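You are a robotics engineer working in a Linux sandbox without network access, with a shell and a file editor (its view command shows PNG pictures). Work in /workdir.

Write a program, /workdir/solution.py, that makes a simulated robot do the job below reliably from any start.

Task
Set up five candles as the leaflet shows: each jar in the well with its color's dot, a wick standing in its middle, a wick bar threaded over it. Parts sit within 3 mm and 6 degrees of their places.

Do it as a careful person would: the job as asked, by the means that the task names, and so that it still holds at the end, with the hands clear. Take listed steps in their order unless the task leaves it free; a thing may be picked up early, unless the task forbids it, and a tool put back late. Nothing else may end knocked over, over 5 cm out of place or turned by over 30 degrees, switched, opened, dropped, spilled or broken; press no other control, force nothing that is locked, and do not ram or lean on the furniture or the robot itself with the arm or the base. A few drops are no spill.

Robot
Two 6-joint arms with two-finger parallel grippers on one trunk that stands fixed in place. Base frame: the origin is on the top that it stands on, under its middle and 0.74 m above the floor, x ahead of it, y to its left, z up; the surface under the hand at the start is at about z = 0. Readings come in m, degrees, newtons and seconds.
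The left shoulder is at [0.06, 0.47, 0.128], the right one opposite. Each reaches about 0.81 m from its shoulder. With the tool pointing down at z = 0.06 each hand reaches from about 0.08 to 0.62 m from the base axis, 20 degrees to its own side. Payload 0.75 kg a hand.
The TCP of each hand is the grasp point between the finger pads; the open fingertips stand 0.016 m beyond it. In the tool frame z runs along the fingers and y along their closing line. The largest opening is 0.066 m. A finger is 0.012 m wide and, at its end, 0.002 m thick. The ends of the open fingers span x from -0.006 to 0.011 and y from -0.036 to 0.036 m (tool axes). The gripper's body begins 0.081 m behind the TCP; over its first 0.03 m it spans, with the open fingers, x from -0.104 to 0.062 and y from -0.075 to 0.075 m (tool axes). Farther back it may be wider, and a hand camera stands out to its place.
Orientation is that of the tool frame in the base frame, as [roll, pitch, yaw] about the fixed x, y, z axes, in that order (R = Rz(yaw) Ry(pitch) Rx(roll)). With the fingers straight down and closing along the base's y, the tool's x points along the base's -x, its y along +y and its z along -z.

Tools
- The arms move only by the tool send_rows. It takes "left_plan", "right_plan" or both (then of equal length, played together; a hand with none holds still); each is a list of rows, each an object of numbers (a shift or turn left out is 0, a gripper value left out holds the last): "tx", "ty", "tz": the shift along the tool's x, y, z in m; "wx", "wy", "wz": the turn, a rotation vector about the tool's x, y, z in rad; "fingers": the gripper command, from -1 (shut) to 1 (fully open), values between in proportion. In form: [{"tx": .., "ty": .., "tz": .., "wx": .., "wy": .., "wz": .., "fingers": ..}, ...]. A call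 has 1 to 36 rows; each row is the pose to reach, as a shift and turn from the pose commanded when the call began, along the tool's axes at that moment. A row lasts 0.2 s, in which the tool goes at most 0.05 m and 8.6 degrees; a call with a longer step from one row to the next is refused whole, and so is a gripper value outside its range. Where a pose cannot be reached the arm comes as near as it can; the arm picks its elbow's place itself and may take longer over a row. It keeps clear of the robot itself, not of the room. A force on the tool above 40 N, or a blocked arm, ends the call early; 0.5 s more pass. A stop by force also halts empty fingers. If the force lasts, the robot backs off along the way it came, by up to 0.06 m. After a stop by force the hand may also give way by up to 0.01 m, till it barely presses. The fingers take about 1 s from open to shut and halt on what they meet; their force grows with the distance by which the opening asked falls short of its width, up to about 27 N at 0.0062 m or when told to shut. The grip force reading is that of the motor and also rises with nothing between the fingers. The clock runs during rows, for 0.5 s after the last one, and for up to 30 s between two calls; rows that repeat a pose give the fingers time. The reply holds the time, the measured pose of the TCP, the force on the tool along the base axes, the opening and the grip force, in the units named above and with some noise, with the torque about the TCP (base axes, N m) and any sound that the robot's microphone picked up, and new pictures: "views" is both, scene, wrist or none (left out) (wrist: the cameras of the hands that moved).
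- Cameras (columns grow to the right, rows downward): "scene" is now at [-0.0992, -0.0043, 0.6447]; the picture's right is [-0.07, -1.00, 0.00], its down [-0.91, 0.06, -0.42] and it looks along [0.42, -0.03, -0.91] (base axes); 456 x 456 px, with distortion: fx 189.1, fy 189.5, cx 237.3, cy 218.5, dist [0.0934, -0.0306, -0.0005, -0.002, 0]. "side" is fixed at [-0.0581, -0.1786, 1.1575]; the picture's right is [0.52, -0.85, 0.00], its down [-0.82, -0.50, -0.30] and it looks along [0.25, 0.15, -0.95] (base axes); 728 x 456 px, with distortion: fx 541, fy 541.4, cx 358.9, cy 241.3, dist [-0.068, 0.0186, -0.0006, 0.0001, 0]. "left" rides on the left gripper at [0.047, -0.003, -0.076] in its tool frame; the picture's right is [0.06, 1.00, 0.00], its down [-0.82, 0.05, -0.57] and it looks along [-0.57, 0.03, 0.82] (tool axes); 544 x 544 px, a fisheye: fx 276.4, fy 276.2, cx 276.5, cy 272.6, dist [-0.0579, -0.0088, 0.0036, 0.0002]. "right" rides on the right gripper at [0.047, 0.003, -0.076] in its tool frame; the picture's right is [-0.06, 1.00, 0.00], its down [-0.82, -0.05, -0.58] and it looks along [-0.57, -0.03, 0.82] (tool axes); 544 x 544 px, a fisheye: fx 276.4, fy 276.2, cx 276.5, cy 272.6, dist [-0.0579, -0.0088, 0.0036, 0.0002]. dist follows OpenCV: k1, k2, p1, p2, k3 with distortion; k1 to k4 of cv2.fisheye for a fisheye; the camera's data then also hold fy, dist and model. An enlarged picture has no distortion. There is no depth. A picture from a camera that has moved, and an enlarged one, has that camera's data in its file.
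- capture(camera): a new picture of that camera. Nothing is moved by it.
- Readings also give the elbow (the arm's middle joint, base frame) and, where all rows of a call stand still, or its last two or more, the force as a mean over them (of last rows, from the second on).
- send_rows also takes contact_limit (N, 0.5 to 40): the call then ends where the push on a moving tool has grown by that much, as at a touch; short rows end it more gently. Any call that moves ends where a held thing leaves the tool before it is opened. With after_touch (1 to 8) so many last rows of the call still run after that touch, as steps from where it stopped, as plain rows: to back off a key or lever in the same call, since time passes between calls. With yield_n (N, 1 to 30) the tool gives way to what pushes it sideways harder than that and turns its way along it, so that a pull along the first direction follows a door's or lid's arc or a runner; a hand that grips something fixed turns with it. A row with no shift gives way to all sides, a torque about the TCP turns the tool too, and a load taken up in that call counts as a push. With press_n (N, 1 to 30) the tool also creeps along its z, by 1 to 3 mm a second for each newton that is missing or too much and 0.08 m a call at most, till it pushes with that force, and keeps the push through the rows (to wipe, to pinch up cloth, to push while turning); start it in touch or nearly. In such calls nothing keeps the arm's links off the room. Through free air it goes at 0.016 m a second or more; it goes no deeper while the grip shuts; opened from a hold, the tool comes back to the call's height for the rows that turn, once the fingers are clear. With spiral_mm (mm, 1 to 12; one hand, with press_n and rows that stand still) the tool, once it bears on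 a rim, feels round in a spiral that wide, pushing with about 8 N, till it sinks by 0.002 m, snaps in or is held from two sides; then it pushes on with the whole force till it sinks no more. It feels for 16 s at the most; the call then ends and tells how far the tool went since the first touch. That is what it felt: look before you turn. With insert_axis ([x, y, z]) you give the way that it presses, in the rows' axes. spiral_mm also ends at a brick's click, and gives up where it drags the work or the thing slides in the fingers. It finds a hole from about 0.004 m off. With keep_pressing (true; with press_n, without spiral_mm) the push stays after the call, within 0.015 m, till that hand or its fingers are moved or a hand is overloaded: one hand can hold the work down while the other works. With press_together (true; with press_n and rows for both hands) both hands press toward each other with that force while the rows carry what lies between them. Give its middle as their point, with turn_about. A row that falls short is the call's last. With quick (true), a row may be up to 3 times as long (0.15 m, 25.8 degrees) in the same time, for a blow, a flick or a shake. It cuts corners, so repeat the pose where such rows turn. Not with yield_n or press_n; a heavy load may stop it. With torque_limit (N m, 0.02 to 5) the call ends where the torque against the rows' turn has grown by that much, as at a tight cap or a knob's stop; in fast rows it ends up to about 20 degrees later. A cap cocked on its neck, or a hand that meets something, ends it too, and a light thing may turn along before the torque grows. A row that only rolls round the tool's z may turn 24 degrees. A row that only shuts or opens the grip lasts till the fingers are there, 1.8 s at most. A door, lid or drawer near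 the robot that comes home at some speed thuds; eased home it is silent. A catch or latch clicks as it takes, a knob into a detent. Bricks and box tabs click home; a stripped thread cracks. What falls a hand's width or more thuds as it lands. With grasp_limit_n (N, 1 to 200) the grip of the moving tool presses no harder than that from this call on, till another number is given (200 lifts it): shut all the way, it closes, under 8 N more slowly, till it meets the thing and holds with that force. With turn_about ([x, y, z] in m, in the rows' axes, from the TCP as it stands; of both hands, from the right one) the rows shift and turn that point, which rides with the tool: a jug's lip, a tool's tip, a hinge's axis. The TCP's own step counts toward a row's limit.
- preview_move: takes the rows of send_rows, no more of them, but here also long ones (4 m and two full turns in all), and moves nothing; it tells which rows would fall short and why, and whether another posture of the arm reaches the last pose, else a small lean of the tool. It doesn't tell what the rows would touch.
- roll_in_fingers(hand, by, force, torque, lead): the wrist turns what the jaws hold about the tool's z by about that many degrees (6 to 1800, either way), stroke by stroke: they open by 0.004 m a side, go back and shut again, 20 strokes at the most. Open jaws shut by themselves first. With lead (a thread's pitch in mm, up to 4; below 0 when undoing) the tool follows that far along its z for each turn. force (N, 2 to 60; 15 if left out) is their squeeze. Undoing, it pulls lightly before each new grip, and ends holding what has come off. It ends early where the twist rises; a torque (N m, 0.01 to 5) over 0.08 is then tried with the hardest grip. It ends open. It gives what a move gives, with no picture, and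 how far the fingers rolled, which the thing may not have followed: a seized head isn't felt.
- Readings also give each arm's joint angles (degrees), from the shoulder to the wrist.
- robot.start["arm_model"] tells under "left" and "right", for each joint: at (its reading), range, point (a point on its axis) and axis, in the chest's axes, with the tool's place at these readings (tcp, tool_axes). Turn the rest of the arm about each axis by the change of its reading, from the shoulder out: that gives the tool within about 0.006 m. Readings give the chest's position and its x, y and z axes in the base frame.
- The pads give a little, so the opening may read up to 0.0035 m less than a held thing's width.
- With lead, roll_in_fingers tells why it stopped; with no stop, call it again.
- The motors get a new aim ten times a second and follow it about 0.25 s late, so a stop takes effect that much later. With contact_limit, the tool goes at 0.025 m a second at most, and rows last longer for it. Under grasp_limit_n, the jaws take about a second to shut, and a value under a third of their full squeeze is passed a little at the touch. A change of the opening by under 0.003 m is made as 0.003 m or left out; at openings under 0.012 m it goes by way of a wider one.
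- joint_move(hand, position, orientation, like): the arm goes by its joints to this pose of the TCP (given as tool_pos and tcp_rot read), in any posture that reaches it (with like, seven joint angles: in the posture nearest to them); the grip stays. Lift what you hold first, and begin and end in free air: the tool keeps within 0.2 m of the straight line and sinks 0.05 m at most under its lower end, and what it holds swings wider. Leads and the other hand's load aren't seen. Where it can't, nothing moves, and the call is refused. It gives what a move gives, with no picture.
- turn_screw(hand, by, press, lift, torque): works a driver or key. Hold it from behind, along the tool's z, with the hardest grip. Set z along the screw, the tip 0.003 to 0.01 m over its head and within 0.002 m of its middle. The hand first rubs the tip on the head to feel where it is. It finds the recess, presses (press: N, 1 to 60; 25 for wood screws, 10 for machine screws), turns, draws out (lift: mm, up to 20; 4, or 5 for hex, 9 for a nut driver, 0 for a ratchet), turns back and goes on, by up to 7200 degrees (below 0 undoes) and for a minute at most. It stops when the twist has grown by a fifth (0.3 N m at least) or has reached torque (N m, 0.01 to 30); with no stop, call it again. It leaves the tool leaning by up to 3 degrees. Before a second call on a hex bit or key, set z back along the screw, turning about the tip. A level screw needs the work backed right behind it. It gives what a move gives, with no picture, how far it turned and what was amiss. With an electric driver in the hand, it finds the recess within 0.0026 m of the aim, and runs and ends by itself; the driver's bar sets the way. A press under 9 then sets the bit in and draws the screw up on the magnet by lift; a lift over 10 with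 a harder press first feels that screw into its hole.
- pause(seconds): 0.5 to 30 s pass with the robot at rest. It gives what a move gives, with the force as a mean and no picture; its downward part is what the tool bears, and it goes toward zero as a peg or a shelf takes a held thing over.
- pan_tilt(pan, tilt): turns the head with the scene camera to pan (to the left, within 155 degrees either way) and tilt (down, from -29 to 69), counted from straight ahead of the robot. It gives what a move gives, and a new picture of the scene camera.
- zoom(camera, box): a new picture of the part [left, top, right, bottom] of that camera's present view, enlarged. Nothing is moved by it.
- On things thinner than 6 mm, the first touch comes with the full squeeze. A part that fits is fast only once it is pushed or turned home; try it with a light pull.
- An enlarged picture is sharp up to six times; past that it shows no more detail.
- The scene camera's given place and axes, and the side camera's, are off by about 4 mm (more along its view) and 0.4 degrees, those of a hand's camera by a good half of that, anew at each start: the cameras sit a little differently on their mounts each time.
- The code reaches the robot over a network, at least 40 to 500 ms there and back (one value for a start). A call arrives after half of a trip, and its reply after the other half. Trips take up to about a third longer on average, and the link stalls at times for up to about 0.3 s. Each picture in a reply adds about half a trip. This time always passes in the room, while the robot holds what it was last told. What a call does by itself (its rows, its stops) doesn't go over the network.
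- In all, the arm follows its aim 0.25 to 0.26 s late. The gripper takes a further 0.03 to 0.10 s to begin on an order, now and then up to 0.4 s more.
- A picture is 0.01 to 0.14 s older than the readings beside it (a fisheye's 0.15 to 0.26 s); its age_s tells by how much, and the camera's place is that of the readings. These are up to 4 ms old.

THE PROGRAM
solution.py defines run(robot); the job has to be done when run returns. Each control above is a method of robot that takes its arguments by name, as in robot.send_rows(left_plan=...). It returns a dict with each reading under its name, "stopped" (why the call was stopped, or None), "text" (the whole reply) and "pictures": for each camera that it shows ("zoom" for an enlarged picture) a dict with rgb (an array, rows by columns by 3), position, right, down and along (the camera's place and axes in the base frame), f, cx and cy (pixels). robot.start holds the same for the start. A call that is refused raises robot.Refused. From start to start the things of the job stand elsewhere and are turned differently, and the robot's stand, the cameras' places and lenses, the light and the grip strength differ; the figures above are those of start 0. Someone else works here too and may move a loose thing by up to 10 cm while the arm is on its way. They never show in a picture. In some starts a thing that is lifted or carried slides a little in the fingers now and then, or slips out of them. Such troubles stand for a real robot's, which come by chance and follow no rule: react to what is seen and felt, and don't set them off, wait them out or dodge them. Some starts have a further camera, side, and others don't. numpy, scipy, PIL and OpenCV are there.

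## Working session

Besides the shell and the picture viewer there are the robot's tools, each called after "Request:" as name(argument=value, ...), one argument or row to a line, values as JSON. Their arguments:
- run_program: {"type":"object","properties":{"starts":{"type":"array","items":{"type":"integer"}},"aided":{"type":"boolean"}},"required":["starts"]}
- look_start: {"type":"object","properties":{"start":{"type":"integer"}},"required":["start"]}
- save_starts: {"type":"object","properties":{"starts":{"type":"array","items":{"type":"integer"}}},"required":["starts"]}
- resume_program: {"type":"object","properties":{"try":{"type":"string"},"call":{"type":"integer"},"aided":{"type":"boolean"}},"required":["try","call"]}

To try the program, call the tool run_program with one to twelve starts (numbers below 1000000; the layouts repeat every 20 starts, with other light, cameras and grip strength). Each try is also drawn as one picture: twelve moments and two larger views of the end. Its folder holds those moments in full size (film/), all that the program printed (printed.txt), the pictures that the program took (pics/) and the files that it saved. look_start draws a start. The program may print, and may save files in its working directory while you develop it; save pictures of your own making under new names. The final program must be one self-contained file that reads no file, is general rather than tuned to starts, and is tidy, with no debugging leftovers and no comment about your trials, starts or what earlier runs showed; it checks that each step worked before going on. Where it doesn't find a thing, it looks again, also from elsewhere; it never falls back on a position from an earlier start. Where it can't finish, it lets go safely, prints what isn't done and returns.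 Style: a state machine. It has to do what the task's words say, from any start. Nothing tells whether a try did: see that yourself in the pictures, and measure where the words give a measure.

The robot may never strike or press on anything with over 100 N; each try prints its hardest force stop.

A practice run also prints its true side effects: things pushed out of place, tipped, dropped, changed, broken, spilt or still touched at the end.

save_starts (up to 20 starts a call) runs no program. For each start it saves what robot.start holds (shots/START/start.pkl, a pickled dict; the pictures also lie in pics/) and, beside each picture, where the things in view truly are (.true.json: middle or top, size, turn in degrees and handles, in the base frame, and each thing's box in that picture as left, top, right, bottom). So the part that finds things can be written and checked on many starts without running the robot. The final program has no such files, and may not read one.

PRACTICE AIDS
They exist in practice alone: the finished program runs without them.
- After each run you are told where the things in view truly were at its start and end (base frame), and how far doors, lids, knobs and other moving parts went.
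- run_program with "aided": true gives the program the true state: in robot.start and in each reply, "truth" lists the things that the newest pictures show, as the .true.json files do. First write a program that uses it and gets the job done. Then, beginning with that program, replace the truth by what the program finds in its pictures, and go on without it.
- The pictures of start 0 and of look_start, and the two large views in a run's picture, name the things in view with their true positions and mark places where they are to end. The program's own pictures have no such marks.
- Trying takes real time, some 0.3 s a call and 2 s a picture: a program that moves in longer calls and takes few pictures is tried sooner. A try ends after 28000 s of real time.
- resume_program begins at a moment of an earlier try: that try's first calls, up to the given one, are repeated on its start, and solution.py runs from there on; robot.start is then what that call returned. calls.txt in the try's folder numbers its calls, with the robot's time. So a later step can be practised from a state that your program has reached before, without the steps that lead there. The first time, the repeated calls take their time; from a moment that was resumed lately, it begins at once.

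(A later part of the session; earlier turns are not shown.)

```bash
cd /workdir; cat dev/p1_*.py dev/p2_*.py
```

```text
"""Sets up five candles: the jars in their wells, a wick in each jar, a bar over each wick."""
import copy
from collections import Counter, namedtuple

import cv2
import numpy as np
from scipy.spatial.transform import Rotation

# Sizes of the parts, in metres.
SLATE_TOP, SLATE_NEAR, SLATE_FAR, SLATE_HALF = 0.018, -0.058, 0.046, 0.21
WELL_R, WELL_PITCH, WELL_FLOOR = 0.02865, 0.082, 0.0087
DOT_X, DOT_R = -0.044, 0.008
JAR_R, JAR_INNER, JAR_H, JAR_FLOOR = 0.0277, 0.0245, 0.0615, 0.007
WICK_R, WICK_H, TAB_R, TAB_H = 0.00185, 0.0893, 0.01, 0.0005
HOLDER_L, HOLDER_W, HOLDER_H, HOLDER_PITCH, HOLDER_FLOOR = 0.105, 0.02, 0.012, 0.04, 0.006
BAR_L, BAR_W, BAR_H, BAR_FOOT, HOLE_R = 0.0388, 0.0081, 0.0156, 0.005, 0.0026
LEAFLET_L, LEAFLET_W, LEAFLET_H = 0.21, 0.097, 0.265

# Ranges of hue, saturation and value.
PAINTS = {'red': ((-14, 18), (0.42, 1), (0.2, 1)), 'yellow': ((36, 66), (0.46, 1), (0.3, 1)),
          'green': ((115, 150), (0.36, 1), (0.2, 1)), 'blue': ((203, 233), (0.42, 1), (0.2, 1)),
          'purple': ((238, 290), (0.3, 1), (0.2, 1)), 'light wood': ((26, 68), (0.09, 0.46), (0.62, 1)),
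          'dark wood': ((12, 40), (0.2, 0.6), (0.2, 0.62)), 'white': ((0, 360), (0, 0.14), (0.74, 1)),
          'table': ((125, 178), (0.1, 0.36), (0.3, 1))}
SLATE_GREY = (0.51, 0.57, 0.65)
COLOURS = ('red', 'yellow', 'green', 'blue', 'purple')

TABLE_AREA = np.array([(-0.06, -0.76), (0.70, 0.56)])
UP = np.array([0.0, 0.0, 1.0])
DOWN = np.diag([-1.0, 1.0, -1.0])


# ---------------------------------------------------------------- geometry

def unit(v):
    v = np.asarray(v, float)
    return v / np.maximum(np.linalg.norm(v, axis=-1, keepdims=True), 1e-12)


def turn(vector):
    return cv2.Rodrigues(np.asarray(vector, float))[0]


def turn_of(R):
    return Rotation.from_matrix(R).as_rotvec()


def about(axis, degrees):
    return turn(np.radians(degrees) * np.eye(3)['xyz'.index(axis)])


def pose(p=(0, 0, 0), R=np.eye(3)):
    T = np.eye(4)
    T[:3, :3], T[:3, 3] = R, p
    return T


def twist(x):
    return pose(x[:3], turn(x[3:]))


def twist_of(T):
    return np.r_[T[:3, 3], turn_of(T[:3, :3])]


def inv(T):
    return pose(-T[:3, :3].T @ T[:3, 3], T[:3, :3].T)


def apply(T, points):
    return np.asarray(points, float) @ T[:3, :3].T + T[:3, 3]


def way(T, goal):
    """The shift and the turn from a pose to another, along and about the base's axes."""
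    return np.r_[goal[:3, 3] - T[:3, 3], turn_of(goal[:3, :3] @ T[:3, :3].T)]


def raised(T, height):
    return pose((0, 0, height)) @ T


def heading(v):
    return np.degrees(np.arctan2(v[1], v[0]))


def wrap(degrees, period=360):
    return (degrees + period / 2) % period - period / 2


def lean(T):
    """The angle between a frame's z axis and the vertical, in degrees."""
    return np.degrees(np.arccos(np.clip(T[2, 2], -1, 1)))


def upright(T):
    """The frame turned the shortest way to have its z axis vertical."""
    axis = np.cross(T[:3, 2], UP)
    return pose(T[:3, 3], turn(unit(axis) * np.radians(lean(T))) @ T[:3, :3])


def on_level(T, height=0.0):
    """The frame stood upright on a level plane."""
    return pose((*T[:2, 3], height), upright(T)[:3, :3])


def apart(a, b):
    """The horizontal distance between two points."""
    return float(np.hypot(a[0] - b[0], a[1] - b[1]))


def grid(*axes):
    return np.stack(np.meshgrid(*axes, indexing='ij'), -1).reshape(-1, len(axes))


def tool_pose(p, yaw=0.0, tilt=0.0):
    """Fingers down and leaning by tilt toward the heading yaw, the camera behind them."""
    return pose(p, about('z', yaw) @ about('y', -tilt) @ DOWN)


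# ---------------------------------------------------------------- pictures

class View:
    """A picture, its lens and the pose T of its camera."""

    def __init__(self, picture):
        self.rgb = np.asarray(picture['rgb'], np.float32)
        self.smooth = cv2.GaussianBlur(self.rgb, (0, 0), 0.8)
        axes = np.column_stack([picture['right'], picture['down'], picture['along']])
        self.given = pose(picture['position'], Rotation.from_matrix(axes).as_matrix())
        self.T = self.given
        self.f = np.array([picture['f'], picture.get('fy', picture['f'])])
        self.c = np.array([picture['cx'], picture['cy']])
        self.model, self.dist = picture.get('model'), picture.get('dist')
        self.usable = np.zeros(self.rgb.shape[:2], np.uint8)
        self.usable[2:-2, 2:-2] = 1
        if self.model == 'fisheye':
            rows, columns = np.indices(self.usable.shape)
            self.usable[np.hypot(columns - self.c[0], rows - self.c[1]) > 0.96 * self.f[0]] = 0

    def project(self, points):
        """The pixels of points given in the camera's frame."""
        x, y, z = np.moveaxis(np.asarray(points, float), -1, 0)
        if self.model == 'fisheye':
            r = np.maximum(np.hypot(x, y), 1e-9)
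            angle = np.minimum(np.arctan2(r, z), 1.6)
            gain = angle * np.polyval(np.r_[self.dist[::-1], 1], angle ** 2) / r
            u, v = x * gain, y * gain
        else:
            u, v = x / np.maximum(z, 1e-3), y / np.maximum(z, 1e-3)
            if self.model:
                k1, k2, p1, p2, k3 = self.dist
                s = np.minimum(u * u + v * v, 3.0)
                gain = 1 + s * (k1 + s * (k2 + s * k3))
                u, v = (u * gain + 2 * p1 * u * v + p2 * (s + 2 * u * u),
                        v * gain + p1 * (s + 2 * v * v) + 2 * p2 * u * v)
        return np.stack([u, v], -1) * self.f + self.c

    def pixels(self, points):
        return self.project(apply(inv(self.T), points))

    def at_height(self, point, z):
        """The point at the height z that the picture shows in the same place as the point given."""
        ray = point - self.T[:3, 3]
        return point + ray * (z - point[2]) / ray[2]

    def sees(self, uv):
        return sample(self.usable, uv, cv2.INTER_NEAREST) > 0

    def paint(self, name):
        """1 where the picture has the named colour, else 0."""
        hue, saturation, value = cv2.split(cv2.cvtColor(self.smooth / 255, cv2.COLOR_RGB2HSV))
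        (hue0, hue1), (saturation0, saturation1), (value0, value1) = PAINTS[name]
        return (((hue - hue0) % 360 <= hue1 - hue0) & (saturation >= saturation0) & (saturation <= saturation1)
                & (value >= value0) & (value <= value1) & (self.usable > 0)).astype(np.float32)

    def tinted(self):
        """The view with the slate's grey taken out, so that only coloured things have edges."""
        view, grey = copy.copy(self), unit(SLATE_GREY).astype(np.float32)
        view.smooth = self.smooth - (self.smooth @ grey)[..., None] * grey
        return view

    def without(self, bodies, margin=3):
        """The view that leaves out of account what lies behind the hulls of some sets of points."""
        view = copy.copy(self)
        view.usable = self.usable.copy()
        for points in bodies:
            points = apply(inv(self.T), points)
            if points[:, 2].max() > 0.01:
                hull = cv2.convexHull(np.clip(self.project(points), -5000, 5000).astype(np.int32))
                cv2.fillConvexPoly(view.usable, hull, 0)
                cv2.polylines(view.usable, [hull], True, 0, 2 * margin)
        return view


def sample(image, uv, mode=cv2.INTER_LINEAR):
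    flat = np.asarray(uv, np.float32).reshape(-1, 2)
    rows = np.resize(flat, (len(flat) // 1000 + 1, 1000, 2))
    values = cv2.remap(image, rows, None, mode).reshape((-1,) + image.shape[2:])
    return values[:len(flat)].reshape(np.shape(uv)[:-1] + image.shape[2:])


def edge_field(image, usable, blur):
    """How surely an edge runs through each pixel, as a vector at twice the edge's angle."""
    gx, gy = cv2.Sobel(image, -1, 1, 0) / 8, cv2.Sobel(image, -1, 0, 1) / 8
    a, b = (gx * gx - gy * gy).sum(-1), 2 * (gx * gy).sum(-1)
    weight = cv2.erode(usable.astype(np.uint8), np.ones((3, 3))) / (np.hypot(a, b) + 16)
    return cv2.GaussianBlur(np.dstack([a * weight, b * weight]), (0, 0), blur)


def doubled(normals):
    return np.c_[normals[:, 0] ** 2 - normals[:, 1] ** 2, 2 * normals[:, 0] * normals[:, 1]]


class Overhead:
    """The level plane at height z as a view shows it; rows run along x, columns along y."""

    def __init__(self, view, z, step):
        self.step = step
        xs, ys = (np.arange(*TABLE_AREA[:, i], step) for i in (0, 1))
        self.points = grid(xs, ys, [z]).reshape(len(xs), len(ys), 3)
        self.uv = view.pixels(self.points)
        self.usable = view.sees(self.uv)

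    def take(self, image):
        return sample(image, self.uv)

    def gather(self, field, points, weights):
        """At each place, the weighted sum of the field at the points that lie so far from it."""
        cells = np.rint(points[:, :2] / self.step).astype(int)
        half = np.abs(cells).max(0)
        kernel = np.zeros(2 * half + 1, np.float32)
        np.add.at(kernel, tuple((cells + half).T), weights)
        return cv2.filter2D(field.astype(np.float32), -1, kernel, borderType=cv2.BORDER_CONSTANT)

    def peaks(self, score, yaws, least, spacing, most):
        """The poses on the table at which score(yaw), a map, is highest."""
        maps = np.array([score(yaw) for yaw in yaws])
        best, found = maps.max(0), []
        while len(found) < most and best.max() > least:
            cell = np.unravel_index(np.argmax(best), best.shape)
            found.append(pose(self.points[cell] * (1, 1, 0), about('z', yaws[np.argmax(maps[:, cell[0], cell[1]])])))
            best[np.linalg.norm(self.points - self.points[cell], axis=-1) < spacing] = -1
        return found


# ---------------------------------------------------------------- fitting outlines to pictures
# An outline is a function of the eye's place in the thing's own frame.
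# It gives the points on the edges to be seen from there, and the edges' directions.

def ring(centre, radius, count, start=0.0, end=2 * np.pi):
    angles = start + (np.arange(count) + 0.5) / count * (end - start)
    out = np.c_[np.cos(angles), np.sin(angles), np.zeros(count)]
    return np.asarray(centre) + radius * out, np.cross(UP, out)


def line(a, b, count):
    a, b = np.asarray(a, float), np.asarray(b, float)
    return a + (np.arange(count)[:, None] + 0.5) / count * (b - a), np.tile(unit(b - a), (count, 1))


def join(edges):
    return np.vstack([e[0] for e in edges]), np.vstack([e[1] for e in edges])


def mounted(M, outline):
    """The outline of a thing in a frame in which it has the pose M."""
    def moved(eye):
        points, tangents = outline(apply(inv(M), eye))
        return apply(M, points), tangents @ M[:3, :3].T
    return moved


def linearise(view, T, outline):
    """The outline's pixels, their normals, and how the pixels move with a twist of T."""
    M = inv(view.T) @ T
    points, tangents = outline(inv(M)[:3, 3])
    uv = view.project(apply(M, points))
    along = unit(view.project(apply(M, points + 1e-4 * tangents)) - uv)
    slopes = [(view.project(apply(M @ twist(e), points)) - uv) / 1e-5 for e in np.eye(6) * 1e-5]
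    return uv, np.c_[-along[:, 1], along[:, 0]], np.stack(slopes, -1)


def nearest_edges(view, uv, normals, reach):
    """How far along each normal an edge lies, how much it counts, and whether the place is in sight."""
    steps = np.arange(-reach - 1, reach + 1.01, 0.5)
    across = uv[:, None] + steps[None, :, None] * normals[:, None]
    along = np.c_[normals[:, 1], -normals[:, 0]][:, None]
    profile = sum(sample(view.smooth, across + k * along) for k in (-1, 0, 1)) / 3
    slope = np.linalg.norm(profile[:, 2:] - profile[:, :-2], axis=-1)
    slope *= view.sees(across[:, 1:-1])
    before, here, after = slope[:, :-2], slope[:, 1:-1], slope[:, 2:]
    peak = (here >= before) & (here > after) & (here > 2) & (before > 0) & (after > 0)
    k = np.argmax(np.sqrt(here) * peak * np.exp(-0.5 * (steps[2:-2] / reach) ** 2), 1)
    i = np.arange(len(k))
    a, b, c = before[i, k], here[i, k], after[i, k]
    weight = peak[i, k] * np.minimum(b / 10, 1)
    offset = steps[k + 2] + 0.25 * (a - c) / np.minimum(a - 2 * b + c, -1e-6)
    return np.where(weight > 0, offset, 0), weight, view.sees(uv)


class Fit:
    """The pose T near a guess at which an outline lies on the edges in a view.

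    spread tells how far the guess may be off, along and about the thing's axes.
    """

    def __init__(self, view, guess, outline, spread, reaches=(6, 4, 3, 2, 2), start=None):
        self.T = guess if start is None else start
        prior = np.diag(1 / np.asarray(spread, float) ** 2)
        for reach in reaches:
            uv, normals, slopes = linearise(view, self.T, outline)
            offset, weight, self.seen = nearest_edges(view, uv, normals, reach)
            A, x, moved = np.einsum('ni,nij->nj', normals, slopes), np.zeros(6), twist_of(inv(guess) @ self.T)
            for scale in np.geomspace(reach, max(reach / 4, 0.6), 6):
                w = weight / (1 + ((offset - A @ x) / scale) ** 2) ** 2
                self.information = A.T @ (A * w[:, None])
                x = np.linalg.solve(self.information + prior, A.T @ (w * offset) - prior @ moved)
            self.T = self.T @ twist(x)
        self.matched = (weight > 0) & (np.abs(offset - A @ x) < 1) & self.seen
        self.quality = self.matched.sum() / max(self.seen.sum(), 0.3 * len(uv))
        self.merit = self.matched.sum() - (self.seen & ~self.matched).sum()

    @property
    def place(self):
        return self.T[:3, 3]


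def locate(view, guess, outline, spread, moves, tries=1, blur=1.2, reaches=(3, 3, 2, 2)):
    """The best of the fits that start from those twists of a guess which lay the outline best on edges."""
    field, (uv, normals, slopes) = edge_field(view.smooth, view.usable, blur), linearise(view, guess, outline)
    wanted = doubled(normals) / len(uv)
    scores = np.concatenate([(sample(field, uv + np.einsum('nij,kj->kni', slopes, part)) * wanted).sum((1, 2))
                             for part in np.array_split(moves, 1 + len(moves) // 1000)])
    across = np.einsum('ni,nij->nj', normals, slopes)
    metric, fits = across.T @ across / len(across), []
    for _ in range(tries):
        best = moves[np.argmax(scores)]
        fits.append(Fit(view, guess, outline, spread, reaches, guess @ twist(best)))
        scores[((moves - best) @ metric * (moves - best)).sum(1) < blur ** 2] = -np.inf
    return best_of(fits)


def best_of(fits):
    return max(fits, key=lambda fit: fit.merit)


def twists(**ranges):
    """All twists with shifts x, y, z and turns rx, ry, rz in given ranges: the reach to either side, the step."""
    axes = [ranges.get(name, (0, 1)) for name in ('x', 'y', 'z', 'rx', 'ry', 'rz')]
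    return grid(*[step * np.arange(-round(reach / step), round(reach / step) + 1) for reach, step in axes])
```

```bash
cd /workdir; cat dev/p3_*.py dev/p4_*.py dev/p5_*.py
```

```text
# ---------------------------------------------------------------- the parts' looks

def well_place(index):
    return np.array([0, (2 - index) * WELL_PITCH, SLATE_TOP])


def slate_outline(eye):
    edges = []
    for index in range(5):
        edges += [ring(well_place(index), WELL_R, 48), ring(well_place(index) + (DOT_X, 0, 0), DOT_R, 20)]
    corners = np.array([(SLATE_NEAR, -SLATE_HALF, SLATE_TOP), (SLATE_FAR, -SLATE_HALF, SLATE_TOP),
                        (SLATE_FAR, SLATE_HALF, SLATE_TOP), (SLATE_NEAR, SLATE_HALF, SLATE_TOP)])
    for a, b in zip(corners, np.roll(corners, -1, 0)):
        if (eye - a) @ np.cross(b - a, UP) < 0:
            edges.append(line(a, b, int(np.linalg.norm(b - a) / 0.006)))
    return join(edges)


def flanks(eye, radius, low, high, count):
    """The two edges of an upright cylinder, and the angles between which it faces the eye."""
    middle, half = np.arctan2(eye[1], eye[0]), np.arccos(radius / max(np.hypot(eye[0], eye[1]), radius))
    feet = [radius * np.array([np.cos(a), np.sin(a), 0]) for a in (middle - half, middle + half)]
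    return [line(p + low * UP, p + high * UP, count) for p in feet], (middle - half, middle + half)


def bevel(eye, one, other, count, arc=()):
    """The outer edge of a band between two rings, each given by its radius and height."""
    (a, tangents), (b, _) = (ring(z * UP, radius, count, *arc) for radius, z in (one, other))
    outward = np.cross(tangents, eye - a) * np.sign(eye[2] - one[1])
    return np.where((outward * (a - b)).sum(1, keepdims=True) > 0, a, b), tangents


def jar_outline(eye, sunk=False):
    """sunk: the jar stands in a well, which hides its heel."""
    lip, heel = ((JAR_R - 0.0008, JAR_H), (JAR_R, JAR_H - 0.001)), ((JAR_R - 0.0013, 0), (JAR_R, 0.0019))
    sides, facing = flanks(eye, JAR_R, 0.014 if sunk else 0.004, JAR_H - 0.012, 12)
    if eye[2] > JAR_H + 0.01:
        edges = [bevel(eye, *lip, 48), ring(JAR_H * UP, JAR_INNER, 48)]
    else:
        edges = [bevel(eye, *lip, 32, facing)]
    if np.hypot(eye[0], eye[1]) > 1.15 * JAR_R:
        edges += sides
        if not sunk:
            edges.append(bevel(eye, *heel, 32, facing) if eye[2] > -0.01 else bevel(eye, *heel, 48))
    return join(edges)


def wick_outline(eye):
    tip = (WICK_H - WICK_R) * UP
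    across = unit(np.cross(UP, eye - tip))
    facing = np.column_stack([across, unit(np.cross(eye - tip, across)), unit(eye - tip)])
    points, tangents = ring((0, 0, 0), WICK_R, 10, 0, np.pi)
    behind = np.arctan2(-eye[1], -eye[0])
    edges = [(tip + points @ facing.T, tangents @ facing.T),
             ring(TAB_H * UP, TAB_R, 24, behind + 0.45, behind + 2 * np.pi - 0.45)]
    if np.hypot(eye[0], eye[1]) > 0.012:
        edges += flanks(eye, WICK_R, 0.014, WICK_H - 0.004, 16)[0]
    return join(edges)


def bar_outline(eye):
    edges = [ring(BAR_H * UP, HOLE_R, 12)]
    for side in (-1, 1):
        x, y = side * BAR_L, side * BAR_W
        edges += [line((-BAR_L, y, BAR_H), (BAR_L, y, BAR_H), 24), line((x, -BAR_W, BAR_H), (x, BAR_W, BAR_H), 8)]
        if side * eye[1] > BAR_W + 0.25 * eye[2]:
            edges.append(line((-0.027, y, BAR_FOOT), (0.027, y, BAR_FOOT), 12))
        if side * eye[0] > BAR_L + 0.25 * eye[2]:
            edges.append(line((x, -BAR_W, 0), (x, BAR_W, 0), 6))
    return join(edges)


def holder_outline(eye):
    corners = np.array([(-1, -1, 1), (1, -1, 1), (1, 1, 1), (-1, 1, 1)]) * (HOLDER_L, HOLDER_W, HOLDER_H)
    edges = []
    for a, b in zip(corners, np.roll(corners, -1, 0)):
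        drop = HOLDER_H * UP if (eye - a) @ np.cross(b - a, UP) > 0 else 0
        edges.append(line(a - drop, b - drop, int(np.linalg.norm(b - a) / 0.005)))
    return join(edges)


# ---------------------------------------------------------------- finding things in a picture

def find_slate(view):
    plane, (points, tangents) = Overhead(view, SLATE_TOP, 0.002), slate_outline(UP)
    field = edge_field(plane.take(view.smooth), plane.usable, 1.2)

    def score(yaw):
        R = about('z', yaw)
        wanted = doubled(tangents @ R.T * (1, -1, 0)) / len(points)
        return sum(plane.gather(field[..., k], points @ R.T, wanted[:, k]) for k in (0, 1))

    return [Fit(view, guess, slate_outline, [0.01, 0.01, 0.005, 0.007, 0.007, 0.05])
            for guess in plane.peaks(score, range(-40, 41, 2), 0.05, 1, 1)]


def find_blobs(view, colour):
    """The places on the table where the picture has a jar's colour all through a jar's room."""
    painted = view.paint(colour) + 0.45 * (view.usable == 0)
    planes = [Overhead(view, z, 0.002) for z in (0.004, JAR_H / 2, JAR_H - 0.004)]
    field = np.mean([plane.take(painted) for plane in planes], 0)
    disc = grid(*[np.arange(-JAR_R, JAR_R, 0.002)] * 2)
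    disc = disc[np.hypot(*disc.T) < JAR_R]
    return planes[0].peaks(lambda yaw: planes[0].gather(field, disc, 1 / len(disc)), [0], 0.55, 0.05, 3)


def find_blocks(view, paint, size, outline, most, base=0.0):
    """Fits of an oblong thing of one colour, of the given half length, half width and height."""
    length, width, height = size
    plane = Overhead(view, base + 0.7 * height, 0.002)
    field = plane.take(view.paint(paint))
    points = grid(*[np.arange(-half - 0.016, half + 0.016, 0.001) for half in (length, width)], [0])
    beyond = np.maximum(np.abs(points[:, 0]) - length, np.abs(points[:, 1]) - width)
    weights = (beyond < 0) / (beyond < 0).sum() - (beyond > 0.005) / (beyond > 0.005).sum()
    guesses = plane.peaks(lambda yaw: plane.gather(field, points @ about('z', yaw).T, weights),
                          np.arange(0, 180, 0.2 / length), 0.42, 0.03, most)
    moves = twists(x=(0.006, 0.001), y=(0.006, 0.001), rz=(0.005 / length, 0.00125 / length))
    return [locate(view, raised(guess, base), outline, [0.01, 0.01, 0.002, 0.005, 0.005, 0.2], moves, 2)
            for guess in guesses]


def thin_lines(view):
    """1 where the picture has a pale line as thin as a wick, else 0."""
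    size = 2 * int(2.5 * WICK_R * view.f[0] / view.T[2, 3]) + 3
    pale = cv2.GaussianBlur(view.rgb, (0, 0), 0.5).min(-1)
    return ((cv2.morphologyEx(pale, cv2.MORPH_TOPHAT, np.ones((size, size))) > 22) * view.usable).astype(np.float32)


def stem_seen(view, T):
    """How much of the stem of a wick near the pose T the picture shows."""
    steps = np.arange(-0.003, 0.0031, 0.0005)
    stems = grid(steps, steps, np.linspace(0.015, WICK_H - 0.003, 20)).reshape(-1, 20, 3)
    return sample(thin_lines(view), view.pixels(apply(T, stems))).mean(1).max()


def find_stems(view):
    """The feet of pale stems that stand on the table, and the middles and headings of those that lie on it."""
    lines, planes = thin_lines(view), [Overhead(view, z, 0.0015) for z in np.arange(0.006, WICK_H, 0.01)]
    low, stem = planes[0].take(lines), grid(np.arange(-0.04, 0.04, 0.001), [0], [0])
    standing = planes[0].peaks(lambda yaw: np.mean([plane.take(lines) for plane in planes], 0), [0], 0.7, 0.02, 12)
    lying = planes[0].peaks(lambda yaw: planes[0].gather(low, stem @ about('z', yaw).T, 1 / len(stem)),
                            range(0, 180, 3), 0.7, 0.04, 12)
    return standing, lying


def find_leaflets(view):
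    """Poses of the standing leaflets, from the white foot of their front."""
    plane = Overhead(view, 0, 0.004)
    white, table = plane.take(view.paint('white')), plane.take(view.paint('table'))
    along, ends = np.arange(-LEAFLET_L, LEAFLET_L, 0.002), np.r_[-0.24:-0.218:0.002, 0.22:0.242:0.002]
    strips = [(white, grid([0.004, 0.008], along, [0]), 0.5), (table, grid([-0.012, -0.008], along, [0]), 0.5),
              (white, grid([0.004, 0.008], ends, [0]), -0.2)]

    def score(yaw):
        return sum(plane.gather(field, points @ about('z', yaw).T, weight / len(points))
                   for field, points, weight in strips)

    return [T @ pose((LEAFLET_W, 0, 0)) for T in plane.peaks(score, range(-30, 31), 0.62, 0.3, 2)]


# ---------------------------------------------------------------- the hand's shape, in the tool frame
# A finger's points are given in millimetres, their y counted outward from its tip's inner face.

FULL_OPENING = 0.066
FINGER_EDGES = [((7.1, 0.1, 16.8), (-0.9, 0.1, 16.8), 5), ((-1.9, 0.1, 16.8), (-19.1, 4.9, -33.2), 20),
                ((8.1, 2.0, 16.8), (14.4, 14.4, -13.2), 14)]
FINGER_BLADE = [(8.1, 0, 16.8), (8.1, 2, 16.8), (-1.9, 0, 16.8), (14.4, 14.4, -13.2), (21, 27.5, -45),
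                (-10.5, 2.5, -8), (-19.1, 4.9, -33.2), (-27.5, 7.2, -58), (0, 6, -60)]
FINGER_ROOT = [(29, 6, -49), (31, 22, -50), (23, 26, -58), (26, 5.5, -57), (-18, 6.5, -70), (10, 34, -69)]
RAIL = grid([-0.035, -0.012, 0.01, 0.03], np.linspace(-0.075, 0.075, 11), [-0.07])


def on_finger(points, opening, side):
    return (np.asarray(points) / 1000 + (0, opening / 2, 0)) * (1, side, 1)


def finger_outline(opening):
    return join([line(*on_finger((a, b), opening, side), count) for a, b, count in FINGER_EDGES for side in (-1, 1)])


def hand_hulls(opening):
    """Convex pieces that cover what a hand's camera sees of the hand."""
    rail = grid([-0.02, 0.02], np.linspace(-0.075, 0.075, 7), [-0.068, -0.09])
    return [rail] + [on_finger(piece, opening, side) for piece in (FINGER_BLADE, FINGER_ROOT) for side in (-1, 1)]


def hand_points(opening):
    """Points on the outside of the hand."""
    finger = [(x, y, z) for z in (16.8, 8, 0, -10, -20, -32, -45, -58)
              for x in (-2 - 0.34 * (16.8 - z), 3, 30 if z < -40 else 8 + 0.21 * (16.8 - z))
              for y in (0.1 * (16.8 - z), 2 + 0.41 * (16.8 - z))]
    body = [RAIL, grid([-0.035, 0.03], np.linspace(-0.075, 0.075, 5), [-0.1, -0.13]),
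            grid([0.045, 0.062], [-0.014, 0, 0.014], [-0.068, -0.095]),
            grid([-0.106, -0.085, -0.06], [-0.024, 0, 0.024], [-0.081, -0.11, -0.14]),
            grid([-0.04, 0.04], [-0.04, 0.04], [-0.16, -0.2])]
    return np.vstack([on_finger(finger, opening, side) for side in (-1, 1)] + body)


# ---------------------------------------------------------------- an arm

class Trouble(Exception):
    """A step did not work."""


class Arm:
    """One arm. Its poses are true ones: the readings, corrected by what its camera has seen of the slate."""

    JOINTS = [0, 1, 3, 4, 5, 6]
    ROW_KEYS = ('tx', 'ty', 'tz', 'wx', 'wy', 'wz')
    # Joint offsets, the shift of the base, the shift and the turn of the camera on its mount.
    ERROR_SPREAD = np.r_[np.radians([1.5, 1.5, 1.5, 3, 3, 3]), 0.006, 0.006, 0.002, [0.002] * 3, [0.004] * 3]

    def __init__(self, robot, side):
        self.robot, self.side = robot, side
        self.sign = 1 if side == 'left' else -1
        model, chest = robot.start['arm_model'][side], np.array(robot.start['chest position'])
        self.q0 = np.radians(model['at'])[self.JOINTS]
        self.limits = np.radians(model['range'])[self.JOINTS]
        self.points = np.array(model['point'])[self.JOINTS] + chest
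        self.axes = unit(np.array(model['axis'])[self.JOINTS])
        self.home = pose(model['tcp'] + chest, Rotation.from_matrix(np.transpose(model['tool_axes'])).as_matrix())
        self.shoulder, self.parking = self.points[1], tool_pose((0.21, 0.5 * self.sign, 0.28))
        self.read(robot.start)
        self.aim, self.stopped, self.laden = self.q, False, False
        self.nominal_mount = inv(self.forward(self.q)) @ self.capture().given
        self.errors, self.expected_errors = np.zeros(15), np.zeros(15)
        self.error_spread = self.ERROR_SPREAD.copy()
        self.sightings, self.drift = [], np.eye(4)
        self.learned_lag = np.zeros((2, 6))

    def chain(self, q):
        """The tool's pose and the joints' axes and points at the angles q, by the arm's nominal model."""
        T, axes, points = np.eye(4), [], []
        for axis, point, angle in zip(self.axes, self.points, q - self.q0):
            axes.append(T[:3, :3] @ axis)
            points.append(apply(T, point))
            R = turn(axis * angle)
            T = T @ pose(point - R @ point, R)
        return T @ self.home, np.array(axes), np.array(points)

    def forward(self, q):
        return self.chain(q)[0]

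    def inverse(self, goal, q):
        for _ in range(20):
            T, axes, points = self.chain(q)
            J, miss = np.vstack([np.cross(axes, T[:3, 3] - points).T, axes.T]), way(T, goal)
            if np.abs(miss).max() < 1e-5:
                return q
            step = np.linalg.solve(J.T @ J + 1e-8 * np.eye(6), J.T @ miss)
            q = q + step / max(1, np.abs(step).max() / 0.4)
        return None

    def true(self, q, errors=None):
        if errors is None:
            return self.drift @ self.true(q, self.errors)
        return pose(errors[6:9]) @ self.forward(q + errors[:6])

    def mount(self, errors=None):
        errors = self.errors if errors is None else errors
        return pose(errors[9:12], turn(errors[12:])) @ self.nominal_mount

    @property
    def tool(self):
        return self.true(self.q)

    def stretch(self, T):
        return np.linalg.norm(apply(T, (0, 0, -0.2)) - self.shoulder)

    def drawn_in(self, T):
        """The pose moved toward the shoulder as far as is needed to reach it."""
        while self.stretch(T) > 0.582 and apart(T[:3, 3], self.shoulder) > 0.3:
            T = pose(0.005 * unit((self.shoulder - apply(T, (0, 0, -0.2))) * (1, 1, 0))) @ T
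        return T

    def backed(self, T, distance):
        """The pose from which the fingers go straight to T, as far as it can be reached."""
        return self.drawn_in(T @ pose((0, 0, -distance)))

    def solve(self, T, near=None):
        """The joint readings at which the tool is truly at T, or None if it can't be."""
        if not 0.14 < self.stretch(T) < 0.592:
            return None
        if near is None:
            waist = -self.sign * heading(apply(T, (0, 0, -0.2)) - self.shoulder)
            near = np.radians([waist, 10, 90, 0, 80, wrap(waist + self.sign * heading(-T[:3, 0]))])
        q = self.inverse(pose(-self.errors[6:9]) @ inv(self.drift) @ T, near + self.errors[:6])
        if q is None:
            return None
        q = q - self.errors[:6]
        margin, wrist_bend = np.minimum(q - self.limits[:, 0], self.limits[:, 1] - q).min(), q[4]
        return q if margin > np.radians(4) and wrist_bend > np.radians(12) else None

    def read(self, reply):
        self.angles = reply[self.side + '_joint angles']
        self.opening = reply[self.side + '_opening']
        turned = Rotation.from_euler('xyz', reply[self.side + '_tcp_rot'], degrees=True).as_matrix()
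        coarse = np.radians(self.angles)[self.JOINTS]
        fine = self.inverse(pose(reply[self.side + '_tool_pos'], turned), coarse)
        self.q = coarse if fine is None else fine

    # -- its camera

    def capture(self):
        return View(self.robot.capture(camera=self.side)['pictures'][self.side])

    def look(self):
        view = self.capture()
        view.T = self.tool @ self.mount()
        return view

    def overlooking(self, place, swing, tilt, height):
        """The tool's pose for a view of a place from a height, swung aside from the line to the shoulder."""
        yaw = heading(place - self.shoulder) + swing
        eye = place * (1, 1, 0) + about('z', yaw) @ (-height * np.tan(np.radians(tilt + 8)), 0, height)
        return self.drawn_in(tool_pose(eye, yaw, tilt) @ pose(-self.nominal_mount[:3, 3]))

    def past_hand(self, view):
        """The view without what the hand hides."""
        return view.without([apply(self.tool, hull) for hull in hand_hulls(self.opening)])

    def find_mount(self):
        """Measures from the look of its own fingers how the camera sits on the hand."""
        view = self.capture()
        view.T, edges = self.nominal_mount, finger_outline(self.opening)
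        moves = twists(x=(0.009, 0.001), y=(0.009, 0.001), z=(0.009, 0.001))
        fit = locate(view, np.eye(4), lambda eye: edges, [0.01] * 3 + [0.004] * 3, moves, 3, 2, (6, 4, 3, 2, 2))
        if fit.quality > 0.6:
            self.expected_errors[9:] = self.errors[9:] = twist_of(inv(fit.T))
            self.error_spread[9:12] = 0.0003

    def learn(self, view, fit, slate):
        """Refines the arm's errors with a fit of the slate, whose place is known, to a view."""
        covariance = np.linalg.inv(fit.information / 0.25 + np.eye(6)) + np.diag([0.0005] * 3 + [0.002] * 3) ** 2
        weight = np.linalg.cholesky(np.linalg.inv(covariance)).T
        self.sightings.append((self.q, inv(view.T) @ fit.T, weight, slate))

        def misses(errors):
            return np.array([w @ twist_of(inv(known) @ self.true(q, errors) @ self.mount(errors) @ seen)
                             for q, seen, w, known in self.sightings[-30:]])

        prior = 1 / self.error_spread ** 2
        for _ in range(2):
            miss = misses(self.errors)
            J = np.stack([(misses(self.errors + e) - miss) / 1e-5 for e in np.eye(15) * 1e-5], -1)
            trust = 1 / (1 + (miss ** 2).sum(1) / 30) if len(miss) > 3 else np.ones(len(miss))
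            H = np.einsum('n,nki,nkj->ij', trust, J, J) + np.diag(prior)
            g = np.einsum('n,nki,nk->i', trust, J, miss) + prior * (self.errors - self.expected_errors)
            self.errors = self.errors - np.linalg.solve(H, g)
        return self.tool @ self.mount() @ self.sightings[-1][1]

    # -- its moves

    def lag(self, q):
        """By how much an aim must lead each joint to move it down (row 0) and up (row 1)."""
        T, axes, points = self.chain(q)
        moment = 0.85 * points[2] + 1.45 * points[4] + 0.08 * T[:3, 2] - 2.3 * points[1]
        load = axes[1] @ np.cross(moment, -UP)
        sag = 0.45 * apart(T[:3, 3], self.shoulder) * self.laden
        return np.radians([[-0.12, -0.65 - 2.2 * load - sag, -0.72, -0.15, -0.2, -0.2],
                           [0.12, 0.28 - 0.62 * load - sag, 0.1, 0.15, 0.12, 0.2]]) + self.learned_lag

    def anchor(self):
        """Sets the command to a known pose where the arm is: at the start and after a stop it is not known."""
        aim = self.q + self.lag(self.q).mean(0)
        T = self.forward(aim)
        orientation = Rotation.from_matrix(T[:3, :3]).as_euler('xyz', degrees=True).tolist()
        self.read(self.robot.joint_move(hand=self.side, position=T[:3, 3].tolist(),
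                                        orientation=orientation, like=self.angles))
        self.aim, self.stopped = aim, False

    def send(self, aims, opening=None):
        """Commands a row for each of the joint aims."""
        rows, last = [], self.aim
        for aim in aims:
            step = twist_of(inv(self.forward(last)) @ self.forward(aim))
            count = int(max(np.linalg.norm(step[:3]) / 0.04, np.linalg.norm(step[3:]) / 0.13)) + 1
            rows += [last + (aim - last) * (k + 1) / count for k in range(count)]
            last = aim
        while rows:
            count = next((k for k, q in enumerate(rows[:36]) if np.abs(q - self.aim).sum() > 2.6), 36)
            part, rows = rows[:count], rows[count:]
            start = inv(self.forward(self.aim))
            plan = [dict(zip(self.ROW_KEYS, twist_of(start @ self.forward(q)).tolist())) for q in part]
            if opening is not None:
                plan[0]['fingers'] = 2 * opening / FULL_OPENING - 1
            reply = self.robot.send_rows(**{self.side + '_plan': plan})
            self.read(reply)
            self.aim = part[-1]
            self.robot.note('sent', self.side, self.aim, self.q)
            if reply['stopped'] or 'as far as the arm can' in reply['text']:
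                self.aim, self.stopped = self.q, True
                raise Trouble(reply['stopped'] or 'out of reach')

    def path(self, goals, step):
        """The joint readings along straight lines through the goals; none if one is out of reach."""
        path = [self.q]
        for goal in goals:
            start, end = path[-1], self.solve(goal)
            if end is None:
                return []
            origin = self.true(start)[:3, 3]
            count = int(max(np.linalg.norm(goal[:3, 3] - origin) / step, np.abs(end - start).max() / 0.11)) + 1
            for t in np.arange(1, count + 1) / count:
                q = start + t * (end - start)
                straight = self.solve(pose(origin + t * (goal[:3, 3] - origin), self.true(q)[:3, :3]), q)
                path.append(q if straight is None else straight)
        return path

    def move(self, *goals, speed=0.12, opening=None):
        """Goes through the goals, leading each joint by its friction, and eases into the last."""
        path = self.path(goals, 0.2 * speed)
        if not path:
            raise Trouble('out of reach')
        aims, lead = [], self.aim - self.q
        for last, q in zip(path, path[1:]):
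            low, high = self.lag(q)
            lead = np.where(q - last > 3e-4, high, np.where(last - q > 3e-4, low, lead))
            aims.append(q + lead)
        before = ([self.aim] + aims)[-2]
        aims[-1:] = [before + t * (aims[-1] - before) for t in (0.5, 0.8, 0.95, 1, 1)]
        self.send(aims, opening)
        return path[-1] - path[-2], lead

    def learn_lag(self, step, lead):
        """Takes to heart how far the joints that made a step in free air are behind their aims."""
        surprise = np.clip(self.aim - self.q - lead, -0.006, 0.006)
        self.learned_lag[(step > 0).astype(int), range(6)] += 0.35 * (np.abs(step) > 3e-4) * surprise

    def levers(self, point):
        """How a point on the tool moves with each joint."""
        T, axes, points = self.chain(self.q + self.errors[:6])
        return np.cross(axes, apply(T, point) - points).T

    def step(self, step, shares=(0.5, 1, 1)):
        """Turns some joints by a little, and lets the others rest in the middle of their friction."""
        lag = self.lag(self.q)
        lead = np.where(step > 0, lag[1], lag[0])
        change = self.q + np.where(step != 0, step + lead, lag.mean(0)) - self.aim
        self.send([self.aim + share * change for share in shares])
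        return step, lead

    def sink(self, depth, point):
        """Lowers a point on the tool by the shoulder alone, which strays least."""
        self.step(np.eye(6)[1] * depth / -self.levers(point)[2, 1], (0.3, 0.55, 0.75, 0.9, 1, 1, 1))

    def miss(self, goal, held, above):
        """The way from the frame held to a pose; from above, the way that will be left after sinking."""
        miss = way(self.tool @ held, goal)
        if above:
            arc = self.levers(held[:3, 3])[:, 1]
            miss[:3] += above * UP - arc * (1, 1, 0) * miss[2] / arc[2]
        return miss

    def settle(self, goal, held=np.eye(4), above=0.0, within=0.001, height=0.002, tries=8):
        """Brings the frame held, given in the tool's frame, to a pose or so far above it, in free air."""
        for attempt in range(tries + 1):
            miss = self.miss(goal, held, above)
            self.robot.note('settle', attempt, miss)
            aside, level = np.hypot(*miss[:2]), abs(miss[2]) < height and np.linalg.norm(miss[3:]) < 0.03
            if level and aside < within:
                return True
            if attempt == tries:
                return False
            if level and aside < 0.004:
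                levers, step = self.levers(held[:3, 3])[:2], np.zeros(6)
                step[[0, 4]] = np.linalg.solve(levers[:, [0, 4]], miss[:2])
                self.learn_lag(*self.step(step * (np.linalg.norm(levers * step, axis=0) > 0.0003)))
            else:
                T = pose(apply(self.tool, held[:3, 3]) + miss[:3], goal[:3, :3]) @ inv(held)
                self.learn_lag(*self.move(*([raised(T, 0.009)] if miss[2] > -0.005 else []), T, speed=0.03))

    def grip(self, opening, heavy=False):
        self.laden = heavy
        self.send([self.aim] * 2, opening)
```

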